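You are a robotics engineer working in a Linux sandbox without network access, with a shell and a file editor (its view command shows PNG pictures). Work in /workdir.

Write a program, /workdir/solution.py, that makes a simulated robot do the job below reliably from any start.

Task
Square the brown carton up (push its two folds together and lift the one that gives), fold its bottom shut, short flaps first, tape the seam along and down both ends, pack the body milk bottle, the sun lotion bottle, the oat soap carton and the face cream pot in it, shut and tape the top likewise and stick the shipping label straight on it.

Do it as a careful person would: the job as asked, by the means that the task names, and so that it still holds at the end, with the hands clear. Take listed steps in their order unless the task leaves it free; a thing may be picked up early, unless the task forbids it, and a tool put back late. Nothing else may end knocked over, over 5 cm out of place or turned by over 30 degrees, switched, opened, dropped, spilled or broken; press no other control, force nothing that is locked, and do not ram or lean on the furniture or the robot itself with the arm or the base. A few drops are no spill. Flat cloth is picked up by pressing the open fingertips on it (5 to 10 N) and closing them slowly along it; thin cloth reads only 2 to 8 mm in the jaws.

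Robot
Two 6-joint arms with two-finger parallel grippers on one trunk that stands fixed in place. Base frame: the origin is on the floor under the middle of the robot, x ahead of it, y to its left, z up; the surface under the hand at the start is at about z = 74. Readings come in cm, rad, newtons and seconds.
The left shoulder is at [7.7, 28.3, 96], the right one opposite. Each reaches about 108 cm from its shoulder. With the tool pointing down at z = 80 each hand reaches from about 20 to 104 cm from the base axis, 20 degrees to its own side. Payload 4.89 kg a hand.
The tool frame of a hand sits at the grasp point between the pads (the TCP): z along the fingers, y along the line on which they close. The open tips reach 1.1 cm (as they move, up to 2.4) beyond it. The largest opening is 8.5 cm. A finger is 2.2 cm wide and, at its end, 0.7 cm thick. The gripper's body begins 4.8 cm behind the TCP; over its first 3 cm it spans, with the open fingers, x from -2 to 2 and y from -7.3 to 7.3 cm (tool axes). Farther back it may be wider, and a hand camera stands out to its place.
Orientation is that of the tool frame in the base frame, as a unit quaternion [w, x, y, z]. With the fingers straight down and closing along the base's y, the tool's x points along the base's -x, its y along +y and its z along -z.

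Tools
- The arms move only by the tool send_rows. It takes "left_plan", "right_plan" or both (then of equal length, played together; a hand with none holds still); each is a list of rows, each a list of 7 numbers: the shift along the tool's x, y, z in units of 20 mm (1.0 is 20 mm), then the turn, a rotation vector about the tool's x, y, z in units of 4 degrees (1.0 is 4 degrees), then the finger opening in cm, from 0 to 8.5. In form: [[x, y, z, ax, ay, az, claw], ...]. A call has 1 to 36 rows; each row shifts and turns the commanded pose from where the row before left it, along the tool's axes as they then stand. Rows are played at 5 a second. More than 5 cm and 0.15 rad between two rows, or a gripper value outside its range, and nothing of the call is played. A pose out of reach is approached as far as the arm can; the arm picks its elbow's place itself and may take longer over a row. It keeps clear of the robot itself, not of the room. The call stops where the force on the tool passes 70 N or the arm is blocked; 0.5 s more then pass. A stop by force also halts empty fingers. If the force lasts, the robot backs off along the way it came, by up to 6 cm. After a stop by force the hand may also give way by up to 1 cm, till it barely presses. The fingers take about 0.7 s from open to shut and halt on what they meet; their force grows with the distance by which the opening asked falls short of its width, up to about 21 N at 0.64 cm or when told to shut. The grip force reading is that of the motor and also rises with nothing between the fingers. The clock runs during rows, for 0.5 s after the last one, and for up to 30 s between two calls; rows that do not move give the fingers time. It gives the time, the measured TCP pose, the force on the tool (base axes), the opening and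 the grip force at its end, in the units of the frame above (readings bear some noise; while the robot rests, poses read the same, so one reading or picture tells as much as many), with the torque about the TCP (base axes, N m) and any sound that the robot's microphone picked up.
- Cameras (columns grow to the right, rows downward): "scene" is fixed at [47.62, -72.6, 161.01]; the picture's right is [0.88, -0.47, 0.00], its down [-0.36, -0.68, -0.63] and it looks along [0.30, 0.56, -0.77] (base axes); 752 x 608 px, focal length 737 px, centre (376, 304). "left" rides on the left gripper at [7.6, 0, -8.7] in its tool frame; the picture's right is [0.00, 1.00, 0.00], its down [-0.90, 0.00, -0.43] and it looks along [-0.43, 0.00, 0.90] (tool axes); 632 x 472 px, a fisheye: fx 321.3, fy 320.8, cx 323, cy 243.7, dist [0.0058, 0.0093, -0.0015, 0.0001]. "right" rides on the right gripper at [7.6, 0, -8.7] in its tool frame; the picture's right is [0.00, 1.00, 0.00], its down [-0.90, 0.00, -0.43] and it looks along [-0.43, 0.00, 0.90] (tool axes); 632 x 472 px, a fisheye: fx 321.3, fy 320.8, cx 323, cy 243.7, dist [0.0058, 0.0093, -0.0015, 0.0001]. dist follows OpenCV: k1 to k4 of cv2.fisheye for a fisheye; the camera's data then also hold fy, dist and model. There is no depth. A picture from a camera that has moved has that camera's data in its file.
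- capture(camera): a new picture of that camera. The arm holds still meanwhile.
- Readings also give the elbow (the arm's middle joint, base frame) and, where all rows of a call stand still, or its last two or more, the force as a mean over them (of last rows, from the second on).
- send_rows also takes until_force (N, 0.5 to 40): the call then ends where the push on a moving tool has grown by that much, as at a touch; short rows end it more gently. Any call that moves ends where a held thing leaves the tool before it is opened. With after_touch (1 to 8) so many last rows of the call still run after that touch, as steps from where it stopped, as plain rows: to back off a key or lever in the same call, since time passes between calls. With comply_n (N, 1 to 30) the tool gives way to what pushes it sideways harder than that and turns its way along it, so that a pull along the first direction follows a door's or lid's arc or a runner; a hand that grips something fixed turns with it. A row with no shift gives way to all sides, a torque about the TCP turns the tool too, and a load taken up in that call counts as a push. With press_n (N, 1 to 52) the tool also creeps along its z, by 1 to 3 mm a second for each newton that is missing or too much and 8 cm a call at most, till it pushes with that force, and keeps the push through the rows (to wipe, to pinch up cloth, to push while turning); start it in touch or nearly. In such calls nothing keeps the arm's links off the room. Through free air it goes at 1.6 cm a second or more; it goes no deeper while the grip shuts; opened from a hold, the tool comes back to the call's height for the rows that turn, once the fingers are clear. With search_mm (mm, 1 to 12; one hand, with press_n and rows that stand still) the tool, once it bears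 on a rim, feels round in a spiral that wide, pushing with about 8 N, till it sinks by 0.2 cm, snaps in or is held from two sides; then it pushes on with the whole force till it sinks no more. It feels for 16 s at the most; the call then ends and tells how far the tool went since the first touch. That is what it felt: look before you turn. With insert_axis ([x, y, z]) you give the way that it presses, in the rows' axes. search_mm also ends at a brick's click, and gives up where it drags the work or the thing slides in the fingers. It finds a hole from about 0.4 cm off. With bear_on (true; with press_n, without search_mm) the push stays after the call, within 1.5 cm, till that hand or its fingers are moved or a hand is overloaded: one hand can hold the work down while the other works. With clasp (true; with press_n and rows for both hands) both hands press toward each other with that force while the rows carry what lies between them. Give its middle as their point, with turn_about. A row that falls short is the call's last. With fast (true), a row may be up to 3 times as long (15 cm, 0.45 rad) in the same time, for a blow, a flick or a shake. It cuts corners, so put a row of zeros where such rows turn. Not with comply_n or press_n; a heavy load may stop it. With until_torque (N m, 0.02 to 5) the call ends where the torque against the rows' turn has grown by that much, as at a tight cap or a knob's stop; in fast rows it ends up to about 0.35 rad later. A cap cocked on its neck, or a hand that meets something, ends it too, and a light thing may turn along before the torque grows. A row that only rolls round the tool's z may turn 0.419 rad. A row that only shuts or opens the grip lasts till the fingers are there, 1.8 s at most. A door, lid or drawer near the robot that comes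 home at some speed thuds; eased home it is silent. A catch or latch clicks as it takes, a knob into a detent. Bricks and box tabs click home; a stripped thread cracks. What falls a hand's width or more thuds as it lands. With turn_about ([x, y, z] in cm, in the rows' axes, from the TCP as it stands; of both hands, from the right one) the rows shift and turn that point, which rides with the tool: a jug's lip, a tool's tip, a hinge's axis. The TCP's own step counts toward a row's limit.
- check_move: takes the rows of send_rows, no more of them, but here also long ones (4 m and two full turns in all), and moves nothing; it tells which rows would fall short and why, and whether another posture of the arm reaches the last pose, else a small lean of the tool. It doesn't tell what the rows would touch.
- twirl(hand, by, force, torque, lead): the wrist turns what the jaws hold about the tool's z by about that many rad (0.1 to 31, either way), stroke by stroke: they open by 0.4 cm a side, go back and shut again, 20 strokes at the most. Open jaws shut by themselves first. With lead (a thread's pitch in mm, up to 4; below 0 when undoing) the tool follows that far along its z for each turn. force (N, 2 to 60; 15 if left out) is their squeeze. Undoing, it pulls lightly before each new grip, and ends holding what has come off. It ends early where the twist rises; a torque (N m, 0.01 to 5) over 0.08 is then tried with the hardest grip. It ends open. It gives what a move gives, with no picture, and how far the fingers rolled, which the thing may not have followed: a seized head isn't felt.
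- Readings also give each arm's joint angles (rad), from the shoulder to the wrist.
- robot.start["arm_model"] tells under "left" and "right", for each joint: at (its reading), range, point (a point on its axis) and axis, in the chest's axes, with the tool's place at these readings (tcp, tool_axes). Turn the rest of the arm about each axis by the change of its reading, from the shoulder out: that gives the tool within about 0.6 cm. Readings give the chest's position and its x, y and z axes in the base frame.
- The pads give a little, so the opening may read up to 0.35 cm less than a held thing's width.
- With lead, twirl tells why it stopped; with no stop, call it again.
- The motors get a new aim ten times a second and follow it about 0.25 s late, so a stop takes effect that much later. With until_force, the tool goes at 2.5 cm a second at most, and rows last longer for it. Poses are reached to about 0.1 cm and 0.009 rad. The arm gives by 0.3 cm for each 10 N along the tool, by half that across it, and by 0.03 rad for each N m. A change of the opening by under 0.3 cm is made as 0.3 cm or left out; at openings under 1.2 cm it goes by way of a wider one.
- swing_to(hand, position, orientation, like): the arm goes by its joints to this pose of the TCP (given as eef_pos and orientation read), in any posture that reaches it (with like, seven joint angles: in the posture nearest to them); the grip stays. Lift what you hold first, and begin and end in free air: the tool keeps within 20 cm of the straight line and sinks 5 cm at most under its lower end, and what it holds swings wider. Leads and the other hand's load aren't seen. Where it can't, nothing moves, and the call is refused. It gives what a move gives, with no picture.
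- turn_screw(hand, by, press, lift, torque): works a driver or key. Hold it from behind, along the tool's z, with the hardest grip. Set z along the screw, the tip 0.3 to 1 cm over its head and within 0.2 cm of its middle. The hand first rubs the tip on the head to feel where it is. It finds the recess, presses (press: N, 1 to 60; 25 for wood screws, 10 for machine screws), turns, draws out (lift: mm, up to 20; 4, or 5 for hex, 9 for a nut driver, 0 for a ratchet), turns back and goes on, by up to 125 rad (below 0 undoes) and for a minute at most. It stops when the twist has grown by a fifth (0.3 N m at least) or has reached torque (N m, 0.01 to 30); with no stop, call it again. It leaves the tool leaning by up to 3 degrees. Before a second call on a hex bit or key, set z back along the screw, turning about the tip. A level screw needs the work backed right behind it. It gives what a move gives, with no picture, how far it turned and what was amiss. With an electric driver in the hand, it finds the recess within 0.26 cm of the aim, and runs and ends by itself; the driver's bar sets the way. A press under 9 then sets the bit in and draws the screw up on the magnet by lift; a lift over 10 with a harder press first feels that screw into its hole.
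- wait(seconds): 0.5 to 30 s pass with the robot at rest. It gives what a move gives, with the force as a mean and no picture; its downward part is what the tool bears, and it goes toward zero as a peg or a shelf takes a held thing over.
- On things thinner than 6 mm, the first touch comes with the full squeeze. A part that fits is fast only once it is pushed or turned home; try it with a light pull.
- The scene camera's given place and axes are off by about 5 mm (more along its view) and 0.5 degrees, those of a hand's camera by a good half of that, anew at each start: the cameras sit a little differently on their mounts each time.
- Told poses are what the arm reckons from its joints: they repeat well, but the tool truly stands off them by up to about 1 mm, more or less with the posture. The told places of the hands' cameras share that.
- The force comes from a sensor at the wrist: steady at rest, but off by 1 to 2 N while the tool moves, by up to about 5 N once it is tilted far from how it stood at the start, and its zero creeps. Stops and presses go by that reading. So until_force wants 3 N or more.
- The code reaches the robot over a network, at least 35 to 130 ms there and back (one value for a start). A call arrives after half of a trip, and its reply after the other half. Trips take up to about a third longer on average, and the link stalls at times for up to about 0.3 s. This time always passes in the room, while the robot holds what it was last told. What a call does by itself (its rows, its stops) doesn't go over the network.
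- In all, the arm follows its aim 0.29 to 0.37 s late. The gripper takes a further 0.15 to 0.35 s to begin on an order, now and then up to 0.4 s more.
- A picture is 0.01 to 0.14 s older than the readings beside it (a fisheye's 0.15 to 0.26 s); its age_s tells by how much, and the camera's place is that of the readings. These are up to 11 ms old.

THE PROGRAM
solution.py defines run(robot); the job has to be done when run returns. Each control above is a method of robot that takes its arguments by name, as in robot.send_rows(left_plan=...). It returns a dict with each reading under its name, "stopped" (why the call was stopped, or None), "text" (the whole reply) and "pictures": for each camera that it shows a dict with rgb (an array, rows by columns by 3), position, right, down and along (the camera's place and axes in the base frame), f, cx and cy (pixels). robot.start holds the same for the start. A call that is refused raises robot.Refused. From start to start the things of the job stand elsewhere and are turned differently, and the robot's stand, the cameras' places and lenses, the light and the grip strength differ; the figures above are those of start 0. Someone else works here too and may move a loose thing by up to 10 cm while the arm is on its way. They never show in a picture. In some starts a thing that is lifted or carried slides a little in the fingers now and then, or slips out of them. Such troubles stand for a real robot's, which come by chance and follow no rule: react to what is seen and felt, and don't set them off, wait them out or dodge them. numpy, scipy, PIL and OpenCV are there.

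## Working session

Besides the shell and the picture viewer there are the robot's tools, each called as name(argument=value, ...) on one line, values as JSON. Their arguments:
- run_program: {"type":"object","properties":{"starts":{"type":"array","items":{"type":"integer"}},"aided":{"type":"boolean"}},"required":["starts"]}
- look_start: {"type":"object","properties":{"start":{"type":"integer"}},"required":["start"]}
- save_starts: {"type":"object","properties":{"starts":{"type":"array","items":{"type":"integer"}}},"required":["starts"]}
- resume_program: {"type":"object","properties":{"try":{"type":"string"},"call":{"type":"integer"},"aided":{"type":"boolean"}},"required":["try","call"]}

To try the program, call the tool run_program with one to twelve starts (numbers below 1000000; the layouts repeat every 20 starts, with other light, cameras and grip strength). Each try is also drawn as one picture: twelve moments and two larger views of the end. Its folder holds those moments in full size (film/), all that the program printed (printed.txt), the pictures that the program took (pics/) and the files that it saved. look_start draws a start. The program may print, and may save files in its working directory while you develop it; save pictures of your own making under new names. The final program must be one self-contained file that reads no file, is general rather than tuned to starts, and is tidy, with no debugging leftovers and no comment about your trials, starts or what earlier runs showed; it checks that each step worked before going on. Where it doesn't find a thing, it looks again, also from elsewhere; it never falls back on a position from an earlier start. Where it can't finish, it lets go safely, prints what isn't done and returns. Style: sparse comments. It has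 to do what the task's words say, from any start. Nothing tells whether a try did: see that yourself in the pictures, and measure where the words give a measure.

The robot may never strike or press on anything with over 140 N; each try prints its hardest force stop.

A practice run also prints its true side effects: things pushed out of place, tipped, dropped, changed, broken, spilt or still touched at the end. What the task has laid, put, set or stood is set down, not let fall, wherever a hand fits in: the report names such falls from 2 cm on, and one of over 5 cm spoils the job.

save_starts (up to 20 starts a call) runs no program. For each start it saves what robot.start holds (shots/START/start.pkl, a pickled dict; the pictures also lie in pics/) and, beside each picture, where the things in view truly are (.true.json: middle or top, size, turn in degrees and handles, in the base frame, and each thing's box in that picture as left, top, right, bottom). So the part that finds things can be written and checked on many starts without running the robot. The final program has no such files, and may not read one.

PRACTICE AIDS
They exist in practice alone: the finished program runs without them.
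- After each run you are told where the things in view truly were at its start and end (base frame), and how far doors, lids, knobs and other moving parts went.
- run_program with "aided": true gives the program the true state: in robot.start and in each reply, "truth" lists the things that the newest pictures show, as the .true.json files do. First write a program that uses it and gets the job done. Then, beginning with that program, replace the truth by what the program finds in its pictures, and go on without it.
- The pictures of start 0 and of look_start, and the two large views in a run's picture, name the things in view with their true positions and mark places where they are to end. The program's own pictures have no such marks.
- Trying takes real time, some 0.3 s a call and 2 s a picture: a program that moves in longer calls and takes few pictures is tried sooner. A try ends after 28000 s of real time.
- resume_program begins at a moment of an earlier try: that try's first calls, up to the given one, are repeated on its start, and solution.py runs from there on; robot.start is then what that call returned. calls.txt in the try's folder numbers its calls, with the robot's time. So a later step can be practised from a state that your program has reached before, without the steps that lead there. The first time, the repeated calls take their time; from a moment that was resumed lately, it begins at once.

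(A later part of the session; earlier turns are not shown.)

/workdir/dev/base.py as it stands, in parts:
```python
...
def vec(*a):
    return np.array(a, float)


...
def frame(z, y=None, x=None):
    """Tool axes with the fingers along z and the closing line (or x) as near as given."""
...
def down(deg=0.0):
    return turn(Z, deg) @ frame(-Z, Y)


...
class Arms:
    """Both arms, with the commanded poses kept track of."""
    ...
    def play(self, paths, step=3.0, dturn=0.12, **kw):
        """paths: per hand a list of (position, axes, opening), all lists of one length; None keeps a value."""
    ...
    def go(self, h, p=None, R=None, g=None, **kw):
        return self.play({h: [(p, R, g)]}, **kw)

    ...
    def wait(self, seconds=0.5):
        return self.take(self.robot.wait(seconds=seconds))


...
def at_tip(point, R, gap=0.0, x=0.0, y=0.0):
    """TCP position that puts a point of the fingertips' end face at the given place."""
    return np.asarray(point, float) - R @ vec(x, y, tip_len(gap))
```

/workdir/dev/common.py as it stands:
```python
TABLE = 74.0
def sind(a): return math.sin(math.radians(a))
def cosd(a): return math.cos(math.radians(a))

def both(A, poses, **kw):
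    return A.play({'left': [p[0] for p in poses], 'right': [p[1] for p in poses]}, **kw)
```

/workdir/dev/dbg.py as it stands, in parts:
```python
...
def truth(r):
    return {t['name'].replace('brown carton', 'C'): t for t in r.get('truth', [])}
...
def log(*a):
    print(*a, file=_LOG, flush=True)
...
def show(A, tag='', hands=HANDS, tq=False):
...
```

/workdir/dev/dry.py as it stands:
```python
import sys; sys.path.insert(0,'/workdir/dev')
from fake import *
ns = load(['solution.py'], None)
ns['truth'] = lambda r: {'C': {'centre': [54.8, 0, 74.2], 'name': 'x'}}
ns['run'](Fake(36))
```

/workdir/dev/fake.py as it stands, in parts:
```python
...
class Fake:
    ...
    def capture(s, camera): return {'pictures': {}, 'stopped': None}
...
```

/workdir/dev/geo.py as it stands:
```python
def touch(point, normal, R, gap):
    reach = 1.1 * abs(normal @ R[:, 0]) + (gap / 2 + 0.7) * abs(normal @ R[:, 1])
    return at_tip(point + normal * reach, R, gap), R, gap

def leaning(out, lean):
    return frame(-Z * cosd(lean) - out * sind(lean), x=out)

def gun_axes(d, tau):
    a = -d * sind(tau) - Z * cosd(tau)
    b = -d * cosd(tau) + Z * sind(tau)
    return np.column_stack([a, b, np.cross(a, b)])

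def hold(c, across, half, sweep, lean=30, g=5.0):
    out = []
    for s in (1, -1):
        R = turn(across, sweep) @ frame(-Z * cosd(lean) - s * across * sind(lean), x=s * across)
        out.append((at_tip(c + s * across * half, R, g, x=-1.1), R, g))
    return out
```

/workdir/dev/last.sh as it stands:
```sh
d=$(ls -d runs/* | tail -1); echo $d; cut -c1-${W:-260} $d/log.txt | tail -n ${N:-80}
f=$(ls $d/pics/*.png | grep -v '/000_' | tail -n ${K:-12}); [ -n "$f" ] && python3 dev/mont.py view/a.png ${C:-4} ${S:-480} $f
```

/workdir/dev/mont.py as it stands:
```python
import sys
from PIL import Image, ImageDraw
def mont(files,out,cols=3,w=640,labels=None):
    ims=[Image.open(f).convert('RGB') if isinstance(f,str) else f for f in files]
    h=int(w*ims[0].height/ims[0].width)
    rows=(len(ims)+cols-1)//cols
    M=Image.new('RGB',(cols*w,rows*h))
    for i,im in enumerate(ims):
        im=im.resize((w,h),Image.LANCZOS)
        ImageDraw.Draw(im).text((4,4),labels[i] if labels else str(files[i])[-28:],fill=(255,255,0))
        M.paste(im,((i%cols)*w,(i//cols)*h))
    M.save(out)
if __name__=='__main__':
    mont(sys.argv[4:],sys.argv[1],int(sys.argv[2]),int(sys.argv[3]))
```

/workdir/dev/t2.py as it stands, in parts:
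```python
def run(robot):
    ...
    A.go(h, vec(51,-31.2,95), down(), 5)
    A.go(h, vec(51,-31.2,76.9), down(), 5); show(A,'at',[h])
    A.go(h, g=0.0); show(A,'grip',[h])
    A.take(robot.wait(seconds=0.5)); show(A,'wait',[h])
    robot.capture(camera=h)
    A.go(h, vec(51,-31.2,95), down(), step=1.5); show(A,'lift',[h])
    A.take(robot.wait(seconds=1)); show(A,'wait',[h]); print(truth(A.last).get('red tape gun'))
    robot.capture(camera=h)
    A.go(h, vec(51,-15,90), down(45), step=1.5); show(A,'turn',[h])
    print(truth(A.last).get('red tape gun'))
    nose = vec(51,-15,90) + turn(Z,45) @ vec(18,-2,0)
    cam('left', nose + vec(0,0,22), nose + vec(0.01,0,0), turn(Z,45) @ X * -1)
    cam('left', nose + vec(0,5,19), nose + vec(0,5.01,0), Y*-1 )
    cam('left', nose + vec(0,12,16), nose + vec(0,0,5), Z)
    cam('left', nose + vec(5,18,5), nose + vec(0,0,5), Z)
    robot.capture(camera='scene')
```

View /workdir/view/a.png

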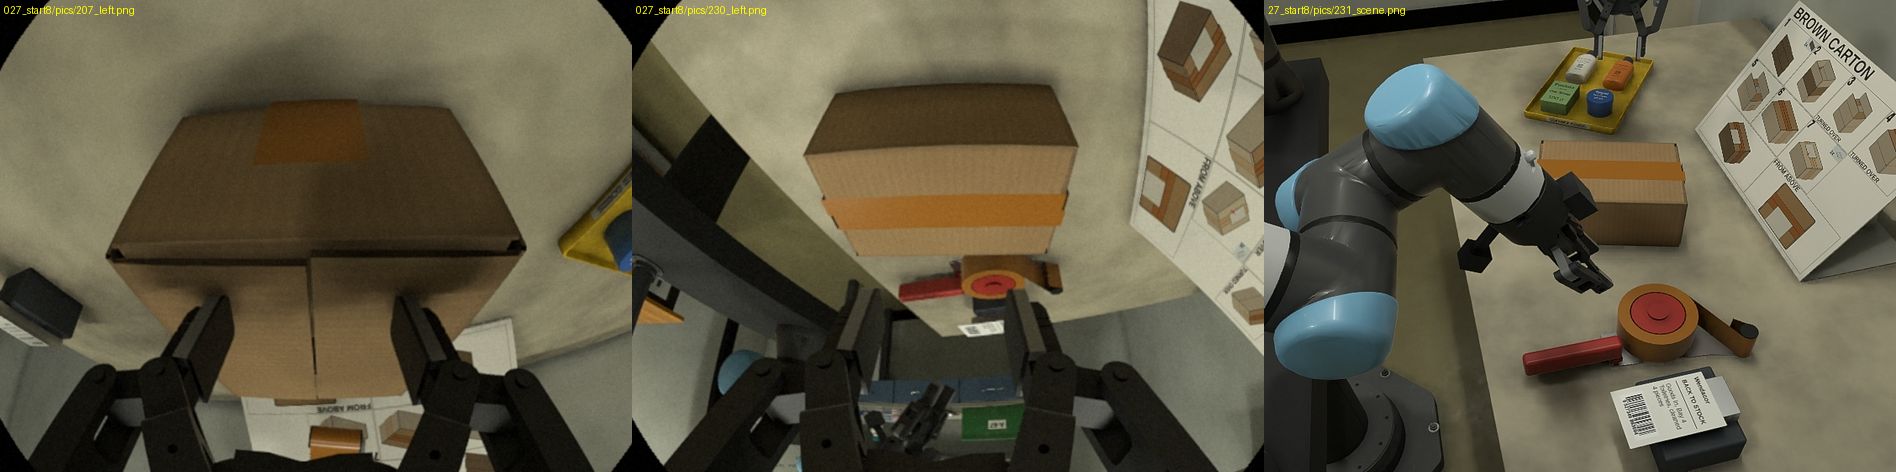

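```bash
cd /workdir; cat > dev/t23.py <<'EOF'
def run(robot):
    A = Arms(robot)
    u = X; end = vec(50.6, -44, 81.5); al = 20
    R = frame(u * cosd(al) - Z * sind(al), x=-Y)
    P = lambda t, z, g: (at_tip(end + u * t + z * Z, R, 0), R, g)
    A.go('left', vec(60, 25, 105), down(0))
    A.play({'right': [(vec(55, -40, 100), down(45), 3), (vec(52, -44, 96), frame(u * cosd(55) - Z * sind(55), x=-Y), 3), P(-3, 12, 3), P(-3, 1, 3)]}); A.wait(); show(A, 'front', ['right'])
    robot.capture(camera='right')
    A.play({'right': [P(1.8, 0, 3)]}, step=0.7); A.wait(); show(A, 'in', ['right']); robot.capture(camera='right')
    A.play({'right': [P(1.8, 0, 0)] * 2}); A.wait(); show(A, 'pinch', ['right'], tq=True); robot.capture(camera='right'); log(truth(A.wait()).get('shipping label'))
    for t, z in ((1.8, 1), (1.8, 2.5), (1.8, 5), (0, 10)):
        A.play({'right': [P(t, z, 0)]}, step=0.5); A.wait(); show(A, 'lift', ['right'], tq=True); robot.capture(camera='right'); log(truth(A.wait()).get('shipping label'))
    robot.capture(camera='scene'); A.wait()
EOF
cat dev/base.py dev/dbg.py dev/common.py dev/geo.py dev/t23.py > solution.py; python3 dev/dry.py 2>&1 | grep -v ': $'; sed -i 's/x=-Y/x=Y/g; s/down(45)/down(-45)/' solution.py; echo other; python3 dev/dry.py 2>&1 | grep -v ': $'
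```

```text
  front: lim.r[-39.4 4] self.r[-8.7 w2 upper] stand.r[-0.5 fore]
  in: lim.r[-34.5 4] self.r[-5.1 w2 upper] stand.r[-2.4 fore]
  pinch: lim.r[-16.3 4] self.r[-0.8 body upper] stand.r[-2.4 fore]
  lift: lim.r[-15.8 4] self.r[-1.2 body upper] stand.r[-1.9 fore]
  lift: lim.r[-14.7 4] self.r[-1.8 body upper] stand.r[-0.9 fore]
  lift: lim.r[-12.6 4] self.r[-2.5 body upper] stand.r[0.6 fore]
  lift: lim.r[-8.7 4] self.r[-4.6 body upper] stand.r[3.1 fore]
other
  front: lim.r[-39.4 4] self.r[-8.7 w2 upper] stand.r[-0.5 fore]
  in: lim.r[-34.5 4] self.r[-5.1 w2 upper] stand.r[-2.4 fore]
  pinch: lim.r[-16.3 4] self.r[-0.8 body upper] stand.r[-2.4 fore]
  lift: lim.r[-15.8 4] self.r[-1.2 body upper] stand.r[-1.9 fore]
  lift: lim.r[-14.7 4] self.r[-1.8 body upper] stand.r[-0.9 fore]
  lift: lim.r[-12.6 4] self.r[-2.5 body upper] stand.r[0.6 fore]
  lift: lim.r[-8.7 4] self.r[-4.6 body upper] stand.r[3.1 fore]
```

```bash
cd /workdir; cat > dev/t23.py <<'EOF'
def run(robot):
    A = Arms(robot)
    u = X; w = Y; end = vec(50.6, -44 - 3.8, 81.5) + u * 1.0; al = 25
    R = frame(w * cosd(al) - Z * sind(al), x=-u)
    P = lambda t, z, g: (at_tip(end + w * t + z * Z, R, 0), R, g)
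    A.go('left', vec(60, 25, 105), down(0))
    A.play({'right': [(vec(52, -48, 100), down(0), 3), P(-3, 12, 3), P(-3, 1, 3)]}); A.wait(); show(A, 'front', ['right'])
    robot.capture(camera='right')
    A.play({'right': [P(1.8, -0.4, 3)]}, step=0.7); A.wait(); show(A, 'in', ['right']); robot.capture(camera='right')
    A.play({'right': [P(1.8, -0.1, 0)] * 2}); A.wait(); show(A, 'pinch', ['right'], tq=True); robot.capture(camera='right'); log(truth(A.wait()).get('shipping label'))
    for t, z in ((1.8, 1), (1.8, 2.5), (1.8, 5), (0, 10)):
        A.play({'right': [P(t, z, 0)]}, step=0.5); A.wait(); show(A, 'lift', ['right'], tq=True); robot.capture(camera='right'); log(truth(A.wait()).get('shipping label'))
    robot.capture(camera='scene'); A.wait()
EOF
cat dev/base.py dev/dbg.py dev/common.py dev/geo.py dev/t23.py > solution.py; python3 dev/dry.py 2>&1 | grep -v ': $'
```

```text
(no output)
```

resume_program(try="027_start8", call=184, aided=true)

```text
start 8: the program ran to its end; ended at 515 s after 29 calls; force stops 0; side effects: ship label is still touched; picture: runs/028_start8/film.png
truly, at the start (base frame, cm): brown carton middle [54.8, 6.2, 74.2], turned -90.0 degrees; body milk bottle middle [70.2, 44.4, 75.7], turned -35.0 degrees; brown carton inside top [50.3, 6.2, 81.8], turned -90.0 degrees; sun lotion bottle middle [77.1, 39.6, 75.7], turned -35.0 degrees; oat soap carton middle [62.2, 32.8, 75.9], turned -35.0 degrees; face cream pot middle [69.1, 28.0, 76.4], turned -35.0 degrees; shipping label middle [56.3, -44.0, 81.5], turned -90.0 degrees; brown carton back wall middle [54.8, -8.8, 75.1], turned to 178.0 degrees (shut 90.0, open 0.0); brown carton right wall middle [54.8, -12.3, 74.4], turned to 2.0 degrees (shut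 90.0, open 0.0); brown carton back top flap middle [63.7, -8.8, 75.1], turned to 0.0 degrees (shut 90.0, open 0.0); brown carton back bottom flap middle [45.9, -8.8, 75.1], turned to 0.0 degrees (shut 90.0, open 0.0); brown carton right top flap middle [63.3, -12.3, 74.4], turned to -0.0 degrees (shut 90.0, open 0.0); brown carton right bottom flap middle [46.3, -12.3, 74.4], turned to -0.0 degrees (shut 90.0, open 0.0); yellow kit tray middle [69.9, 36.6, 74.9], turned -35.0 degrees; red tape gun middle [56.8, -29.5, 76.9], turned 0.0 degrees; brown carton front top flap middle [63.7, 6.2, 74.2], turned to 0.0 degrees (shut 90.0, open 0.0)
truly, at the end (base frame, cm): brown carton middle [59.8, -9.7, 79.2], turned 163.0 degrees; body milk bottle middle [70.2, 44.4, 75.7], turned -35.0 degrees; brown carton inside top [62.1, -2.4, 74.8], turned 163.0 degrees; sun lotion bottle middle [77.1, 39.6, 75.7], turned -35.0 degrees; oat soap carton middle [62.2, 32.8, 75.9], turned -35.0 degrees; face cream pot middle [69.1, 28.0, 76.4], turned -35.0 degrees; shipping label middle [56.1, -46.8, 89.6], turned -89.0 degrees; label feeder middle [58.8, -44.0, 77.7], turned -90.0 degrees; red tape gun middle [57.2, -29.6, 76.9], turned -1.0 degrees; brown carton back top flap middle [62.7, 1.5, 84.3], turned to 90.2 degrees (shut 90.0, open 0.0); brown carton back wall middle [63.8, 5.1, 79.2], turned to 91.9 degrees (shut 90.0, open 0.0); brown carton right top flap middle [54.8, 0.0, 83.9], turned to 89.9 degrees (shut 90.0, open 0.0); yellow kit tray middle [69.9, 36.6, 74.9], turned -35.0 degrees; brown carton right wall middle [51.1, 1.0, 79.2], turned to 88.1 degrees (shut 90.0, open 0.0); brown carton front top flap middle [60.9, -6.1, 84.3], turned to 90.2 degrees (shut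 90.0, open 0.0); brown carton left top flap middle [68.9, -4.5, 83.9], turned to 89.9 degrees (shut 90.0, open 0.0)
truly, parts that move: brown carton back wall turns from 90 (shut) to 0 (open) degrees: 178 at the start, 91.9 to 178 on the way, 91.9 at the end; brown carton right wall turns from 90 (shut) to 0 (open) degrees: 2 at the start, 2 to 88.1 on the way, 88.1 at the end; brown carton back top flap turns from 90 (shut) to 0 (open) degrees: 0 at the start, -60.8 to 90.3 on the way, 90.2 at the end; brown carton back bottom flap turns from 90 (shut) to 0 (open) degrees: 0 at the start, 0 to 90.1 on the way, 90 at the end; brown carton right top flap turns from 90 (shut) to 0 (open) degrees: -0 at the start, -0 to 143.6 on the way, 89.9 at the end; brown carton right bottom flap turns from 90 (shut) to 0 (open) degrees: -0 at the start, -0 to 90 on the way, 89.7 at the end; brown carton front top flap turns from 90 (shut) to 0 (open) degrees: 0 at the start, -62.6 to 90.3 on the way, 90.2 at the end; brown carton left top flap turns from 90 (shut) to 0 (open) degrees: -0 at the start, -0 to 147.8 on the way, 89.9 at the end
```

```bash
cd /workdir; K=8 C=4 S=470 W=230 sh dev/last.sh | sed 's/W88 //; s/Wr88 //; s/Fb90 //; s/Bb90 //; s/Lb9[01] //; s/Rb90 //; s/[FBLR]t90 //g'; tail -1 runs/028_start8/calls.txt
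```

```text
runs/028_start8
488 front: r(51.6 -53.0 83.6) F(1.5 0.6 -0.2) g3.0 C(59.8 -9.7 79.2)163/90 
492 in: r(51.6 -48.3 82.1) F(1.3 0.4 -0.4) g3.0 C(59.8 -9.7 79.2)163/90 
495 pinch: r(51.6 -48.1 82.7) F(-1.0 5.7 13.4) T[0.48, -0.35, 0.03] g0.0 C(59.8 -9.7 79.2)163/90 
{'name': 'shipping label', 'centre': [56.3, -44.0, 82.0], 'size': [7.6, 11.4, 0.0], 'yaw': -90.0, 'tilt': 0, 'foot_top_z': [81.5, 82.6]}
499 lift: r(51.6 -48.3 83.5) F(1.2 0.6 -0.5) T[0.04, 0.03, 0.14] g0.0 C(59.8 -9.7 79.2)163/90 
{'name': 'shipping label', 'centre': [56.3, -44.2, 82.4], 'size': [7.6, 11.4, 0.0], 'yaw': -90.0, 'tilt': 10, 'foot_top_z': [81.4, 83.3]}
502 lift: r(51.6 -48.2 85.0) F(1.1 0.5 -0.7) T[0.05, 0.01, 0.11] g0.0 C(59.8 -9.7 79.2)163/90 
{'name': 'shipping label', 'centre': [56.3, -44.4, 83.1], 'size': [7.6, 11.4, 0.0], 'yaw': -90.0, 'tilt': 25, 'foot_top_z': [81.4, 84.8]}
507 lift: r(51.7 -48.2 87.5) F(1.6 0.7 -0.9) T[0.06, 0.05, 0.18] g0.0 C(59.8 -9.7 79.2)163/90 
{'name': 'shipping label', 'centre': [56.2, -45.0, 84.6], 'size': [7.6, 11.4, 0.0], 'yaw': -89.0, 'tilt': 35, 'foot_top_z': [81.6, 87.5]}
512 lift: r(51.6 -50.1 92.5) F(1.2 0.5 -0.6) T[0.05, 0.02, 0.12] g0.0 C(59.8 -9.7 79.2)163/90 
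{'name': 'shipping label', 'centre': [56.1, -46.8, 89.6], 'size': [7.6, 11.4, 0.0], 'yaw': -89.0, 'tilt': 35, 'foot_top_z': [86.6, 92.5]}
213 514.5 s wait
```

View /workdir/view/a.png

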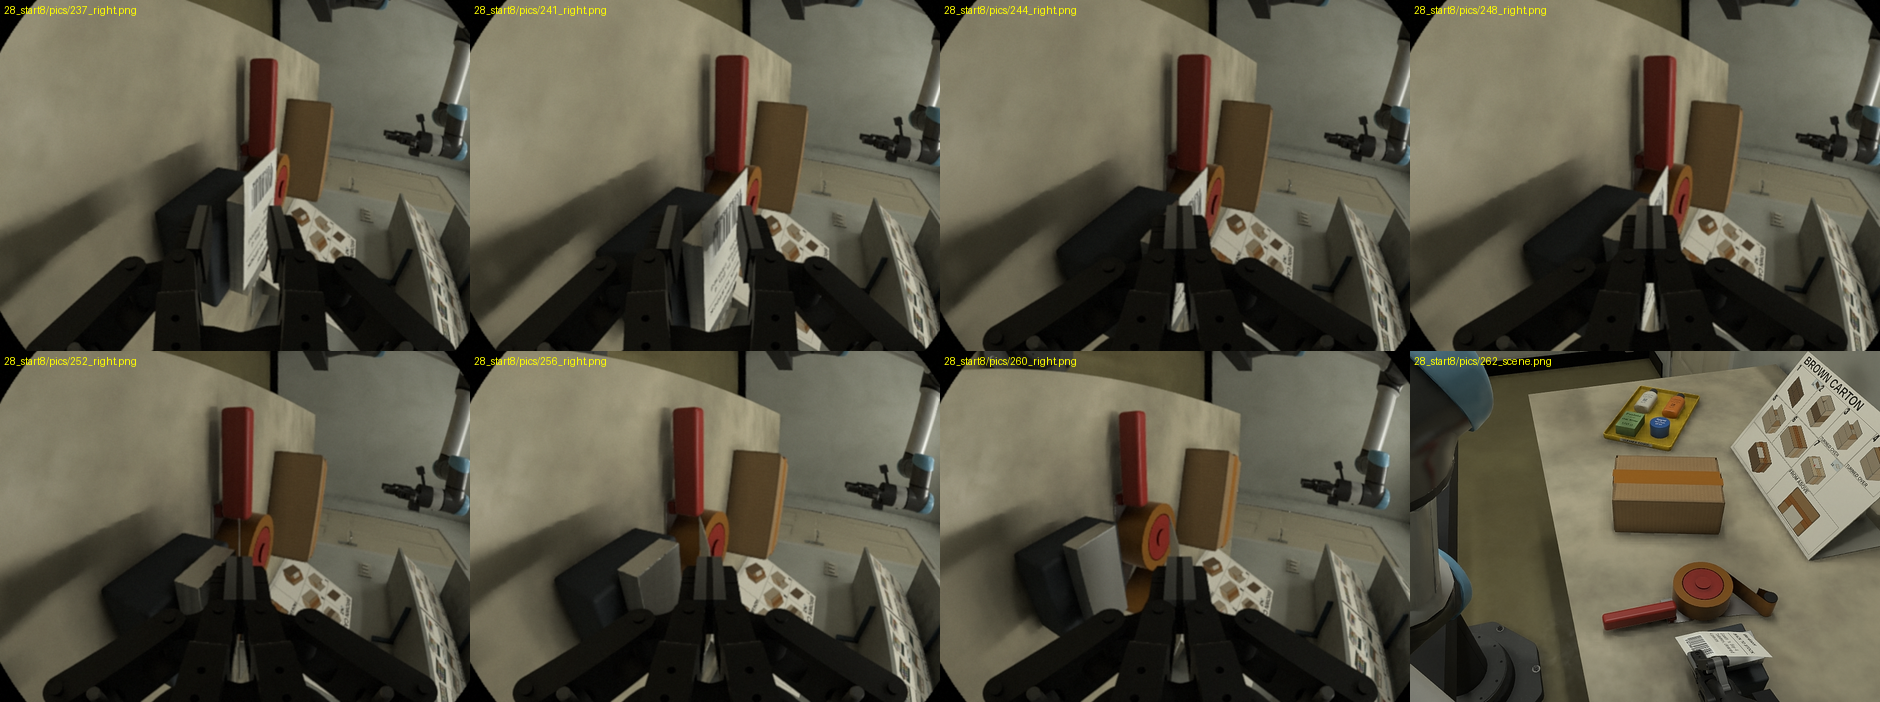

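```bash
cd /workdir; cat > dev/t24.py <<'EOF'
def run(robot):
    A = Arms(robot); A.gap['right'] = 0.0
    psi = 17; d = vec(-cosd(psi), sind(psi), 0); n = np.cross(d, Z); c = vec(62.05, -2.35, TABLE + 10.48)
    al = 3
    R = frame(n * cosd(al) - Z * sind(al), x=d)
    L = c - n * 3.6
    g = L + d * 4.7 - n * 2.0
    P = lambda t, z, gap: (at_tip(g + n * t + z * Z, R, 0), R, gap)
    def lab(tag):
        robot.capture(camera='left'); r = A.wait(); t = truth(r).get('shipping label'); show(A, tag)
        if t: v = np.array(t['centre']) - c; log('   s %.1f n %.1f z %.2f' % (v @ d, v @ n, v[2]), {k: x for k, x in t.items() if k not in ('name', 'size', 'centre', 'box')})
    Rl = leaning(n, 20)
    pin = lambda s, m, z, gap=5.0: touch(L + d * s + n * m + z * Z, Z, Rl, gap)
    A.play({'right': [(A.aim['right'][0] + 5 * Z, None, 0), P(-8, 14, 0), P(0, 6, 0)]})
    A.play({'left': [(pin(0, 10, 14)), pin(0, 4, 8)]}); lab('above')
    A.play({'right': [P(0, 3, 0)]}, step=0.6); lab('3')
    A.play({'right': [P(0, 1.8, 0)]}, step=0.4); lab('1.8')
    A.play({'right': [P(0, 1.0, 0)]}, step=0.3); lab('1.0')
    A.play({'left': [pin(-1, 2.8, 2)]}); A.play({'left': [pin(-1, 2.8, -0.1)]}, step=0.4); lab('pin')
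    A.play({'right': [P(0, 1.3, 0.6), P(0, 1.6, 1.3), P(0, 1.6, 1.3), P(0, 1.6, 1.3)]}); lab('open')
    A.play({'right': [P(-4, 1.6, 1.3)]}, step=0.5); lab('back')
    A.play({'left': [pin(0, 2.8, 5)]}, step=1); lab('up')
    A.play({'left': [pin(0, 0, 1), pin(0, 0, -0.4)]}, step=0.7); lab('press')
    A.play({'left': [pin(0, 0, 8)]}, step=1); lab('up')
    robot.capture(camera='scene'); A.wait()
EOF
cat dev/base.py dev/dbg.py dev/common.py dev/geo.py dev/t24.py > solution.py; python3 dev/dry.py 2>&1 | grep -v ': $'
```

```text
  above: self.r[1.0 body fore] sing.r[3.2]
  3: self.r[0.9 body fore] sing.r[13.0] table.r[-0.9 w2]
  1.8: self.r[0.9 body fore] sing.r[13.0] table.r[-2.1 w2]
  1.0: self.r[0.8 body fore] sing.r[13.0] table.r[-2.9 w2]
  pin: self.r[0.8 body fore] sing.r[13.0] table.r[-2.9 w2]
  open: self.r[0.8 body fore] sing.r[13.0] table.r[-2.6 w2]
  back: self.r[0.8 body fore] sing.r[7.6] table.r[-2.3 w2]
  up: self.r[1.1 body fore] sing.r[7.6] table.r[-1.7 w2]
  press: self.r[1.1 body fore] sing.r[7.6] table.r[-1.7 w2]
  up: self.r[1.1 body fore] sing.r[7.6] table.r[-1.7 w2]
```

resume_program(try="028_start8", call=213, aided=true)

```text
start 8: the program ran to its end; ended at 564 s after 34 calls; force stops 0; side effects: ship label is still touched; picture: runs/029_start8/film.png
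truly, at the start (base frame, cm): brown carton middle [54.8, 6.2, 74.2], turned -90.0 degrees; body milk bottle middle [70.2, 44.4, 75.7], turned -35.0 degrees; brown carton inside top [50.3, 6.2, 81.8], turned -90.0 degrees; sun lotion bottle middle [77.1, 39.6, 75.7], turned -35.0 degrees; oat soap carton middle [62.2, 32.8, 75.9], turned -35.0 degrees; face cream pot middle [69.1, 28.0, 76.4], turned -35.0 degrees; shipping label middle [56.3, -44.0, 81.5], turned -90.0 degrees; brown carton back wall middle [54.8, -8.8, 75.1], turned to 178.0 degrees (shut 90.0, open 0.0); brown carton right wall middle [54.8, -12.3, 74.4], turned to 2.0 degrees (shut 90.0, open 0.0); brown carton back top flap middle [63.7, -8.8, 75.1], turned to 0.0 degrees (shut 90.0, open 0.0); brown carton back bottom flap middle [45.9, -8.8, 75.1], turned to 0.0 degrees (shut 90.0, open 0.0); brown carton right top flap middle [63.3, -12.3, 74.4], turned to -0.0 degrees (shut 90.0, open 0.0); brown carton right bottom flap middle [46.3, -12.3, 74.4], turned to -0.0 degrees (shut 90.0, open 0.0); yellow kit tray middle [69.9, 36.6, 74.9], turned -35.0 degrees; red tape gun middle [56.8, -29.5, 76.9], turned 0.0 degrees; brown carton front top flap middle [63.7, 6.2, 74.2], turned to 0.0 degrees (shut 90.0, open 0.0)
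truly, at the end (base frame, cm): brown carton middle [59.8, -9.7, 79.2], turned 163.0 degrees; body milk bottle middle [70.2, 44.4, 75.7], turned -35.0 degrees; sun lotion bottle middle [77.1, 39.6, 75.7], turned -35.0 degrees; oat soap carton middle [62.2, 32.8, 75.9], turned -35.0 degrees; face cream pot middle [69.1, 28.0, 76.4], turned -35.0 degrees; shipping label middle [60.0, -8.9, 87.9], turned -107.0 degrees; brown carton front top flap middle [60.9, -6.1, 84.3], turned to 90.2 degrees (shut 90.0, open 0.0); brown carton right top flap middle [54.8, -0.1, 83.9], turned to 89.9 degrees (shut 90.0, open 0.0); brown carton back top flap middle [62.7, 1.5, 84.3], turned to 90.1 degrees (shut 90.0, open 0.0); brown carton left top flap middle [68.9, -4.5, 83.9], turned to 89.9 degrees (shut 90.0, open 0.0); brown carton right wall middle [51.1, 1.0, 79.2], turned to 88.1 degrees (shut 90.0, open 0.0); brown carton front bottom flap middle [60.9, -6.1, 74.2], turned to 90.0 degrees (shut 90.0, open 0.0); brown carton back wall middle [63.8, 5.1, 79.3], turned to 91.9 degrees (shut 90.0, open 0.0); brown carton left wall middle [72.5, -5.5, 79.2], turned to 88.1 degrees (shut 90.0, open 0.0); red tape gun middle [59.0, -28.8, 76.9], turned -13.0 degrees; leaflet middle [94.8, -4.0, 87.3], turned -90.0 degrees
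truly, parts that move: brown carton back wall turns from 90 (shut) to 0 (open) degrees: 178 at the start, 91.9 to 178 on the way, 91.9 at the end; brown carton right wall turns from 90 (shut) to 0 (open) degrees: 2 at the start, 2 to 88.1 on the way, 88.1 at the end; brown carton back top flap turns from 90 (shut) to 0 (open) degrees: 0 at the start, 0 to 90.2 on the way, 90.1 at the end; brown carton back bottom flap turns from 90 (shut) to 0 (open) degrees: 0 at the start, 0 to 0 on the way, 0 at the end; brown carton right top flap turns from 90 (shut) to 0 (open) degrees: -0 at the start, -0 to 89.9 on the way, 89.9 at the end; brown carton right bottom flap turns from 90 (shut) to 0 (open) degrees: -0 at the start, -0 to -0 on the way, -0 at the end; brown carton front top flap turns from 90 (shut) to 0 (open) degrees: 0 at the start, 0 to 90.2 on the way, 90.2 at the end; brown carton left top flap turns from 90 (shut) to 0 (open) degrees: 89.9 at the start, 89.9 to 89.9 on the way, 89.9 at the end
```

```bash
cd /workdir; K=12 C=4 S=470 W=230 sh dev/last.sh | sed 's/W88 //; s/Wr88 //; s/Fb90 //; s/Bb90 //; s/Lb9[01] //; s/Rb90 //; s/[FBLR]t90 //g'; tail -1 runs/029_start8/calls.txt
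```

```text
runs/029_start8
525 above: l(62.5 -1.4 94.9) F(0.9 0.4 0.8) g5.0 r(52.8 -16.9 98.5) F(1.5 -0.1 -0.2) g0.0 C(59.8 -9.7 79.2)163/90 
   s 0.1 n -12.6 z 12.32 {'yaw': -106.0, 'tilt': 22, 'foot_top_z': [94.6, 98.9]}
531 3: l(62.5 -1.4 94.9) F(0.2 -0.4 -0.2) g5.0 r(54.6 -11.7 92.5) F(1.8 0.1 -0.4) g0.0 C(59.8 -9.7 79.2)163/90 ['hardest press of base, trunk or arm so f:67 N']
   s -0.2 n -7.2 z 6.32 {'yaw': -107.0, 'tilt': 21, 'foot_top_z': [88.7, 92.9]}
536 1.8: l(62.5 -1.4 94.9) F(0.5 0.0 0.6) g5.0 r(55.0 -10.2 90.5) F(1.7 -0.0 -0.4) g0.0 C(59.8 -9.7 79.2)163/90 ['hardest press of base, trunk or arm so f:75 N']
   s -0.1 n -5.7 z 4.32 {'yaw': -107.0, 'tilt': 21, 'foot_top_z': [86.7, 90.9]}
540 1.0: l(62.5 -1.4 94.9) F(-0.2 -0.1 0.2) g5.0 r(55.1 -9.9 90.6) F(1.5 0.4 -0.2) g0.0 C(59.8 -9.7 79.2)163/90 ['hardest press of base, trunk or arm so f:75 N']
   s -0.2 n -5.3 z 4.52 {'yaw': -107.0, 'tilt': 21, 'foot_top_z': [86.9, 91.0]}
545 pin: l(63.1 -2.8 86.8) F(0.0 0.5 0.8) g5.0 r(55.1 -9.9 90.6) F(1.6 0.3 -0.2) g0.0 C(59.8 -9.7 79.2)163/90 ['hardest press of base, trunk or arm so f:75 N']
   s -0.2 n -5.3 z 4.42 {'yaw': -107.0, 'tilt': 21, 'foot_top_z': [86.8, 91.0]}
548 open: l(63.1 -2.8 86.8) F(0.1 0.1 0.9) g5.0 r(55.1 -9.5 90.6) F(2.0 0.2 -0.5) g1.3 C(59.8 -9.7 79.2)163/90 ['hardest press of base, trunk or arm so f:75 N']
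   s -0.1 n -5.5 z 3.62 {'yaw': -109.0, 'tilt': 30, 'foot_top_z': [85.5, 90.8]}
552 back: l(63.1 -2.8 86.8) F(0.2 -0.1 0.3) g5.0 r(54.6 -10.4 90.5) F(1.9 0.1 -0.4) g1.3 C(59.8 -9.7 79.2)163/90 ['hardest press of base, trunk or arm so f:76 N']
   s 0.1 n -6.5 z 3.62 {'yaw': -109.0, 'tilt': 30, 'foot_top_z': [85.5, 90.8]}
555 up: l(62.1 -2.5 91.9) F(0.7 0.3 0.5) g5.0 r(54.6 -10.4 90.5) F(1.9 0.2 -0.4) g1.3 C(59.8 -9.7 79.2)163/90 ['hardest press of base, trunk or arm so f:76 N']
   s 0.1 n -6.4 z 3.62 {'yaw': -108.0, 'tilt': 30, 'foot_top_z': [85.5, 90.8]}
559 press: l(61.4 -5.2 86.8) F(-0.3 0.7 6.2) g5.0 r(54.6 -10.4 90.6) F(1.9 0.2 -0.4) g1.3 C(59.8 -9.7 79.2)163/90 ['hardest press of base, trunk or arm so f:76 N']
   s 0.1 n -7.2 z 3.52 {'yaw': -110.0, 'tilt': 58, 'foot_top_z': [84.5, 91.5]}
563 up: l(61.3 -5.1 94.9) F(0.4 -0.1 0.6) g5.0 r(54.6 -10.4 90.5) F(1.8 0.2 -0.4) g1.3 C(59.8 -9.7 79.2)163/90 ['hardest press of base, trunk or arm so f:76 N']
   s 0.0 n -6.9 z 3.42 {'yaw': -107.0, 'tilt': 53, 'foot_top_z': [84.5, 91.3]}
247 564.3 s wait
```

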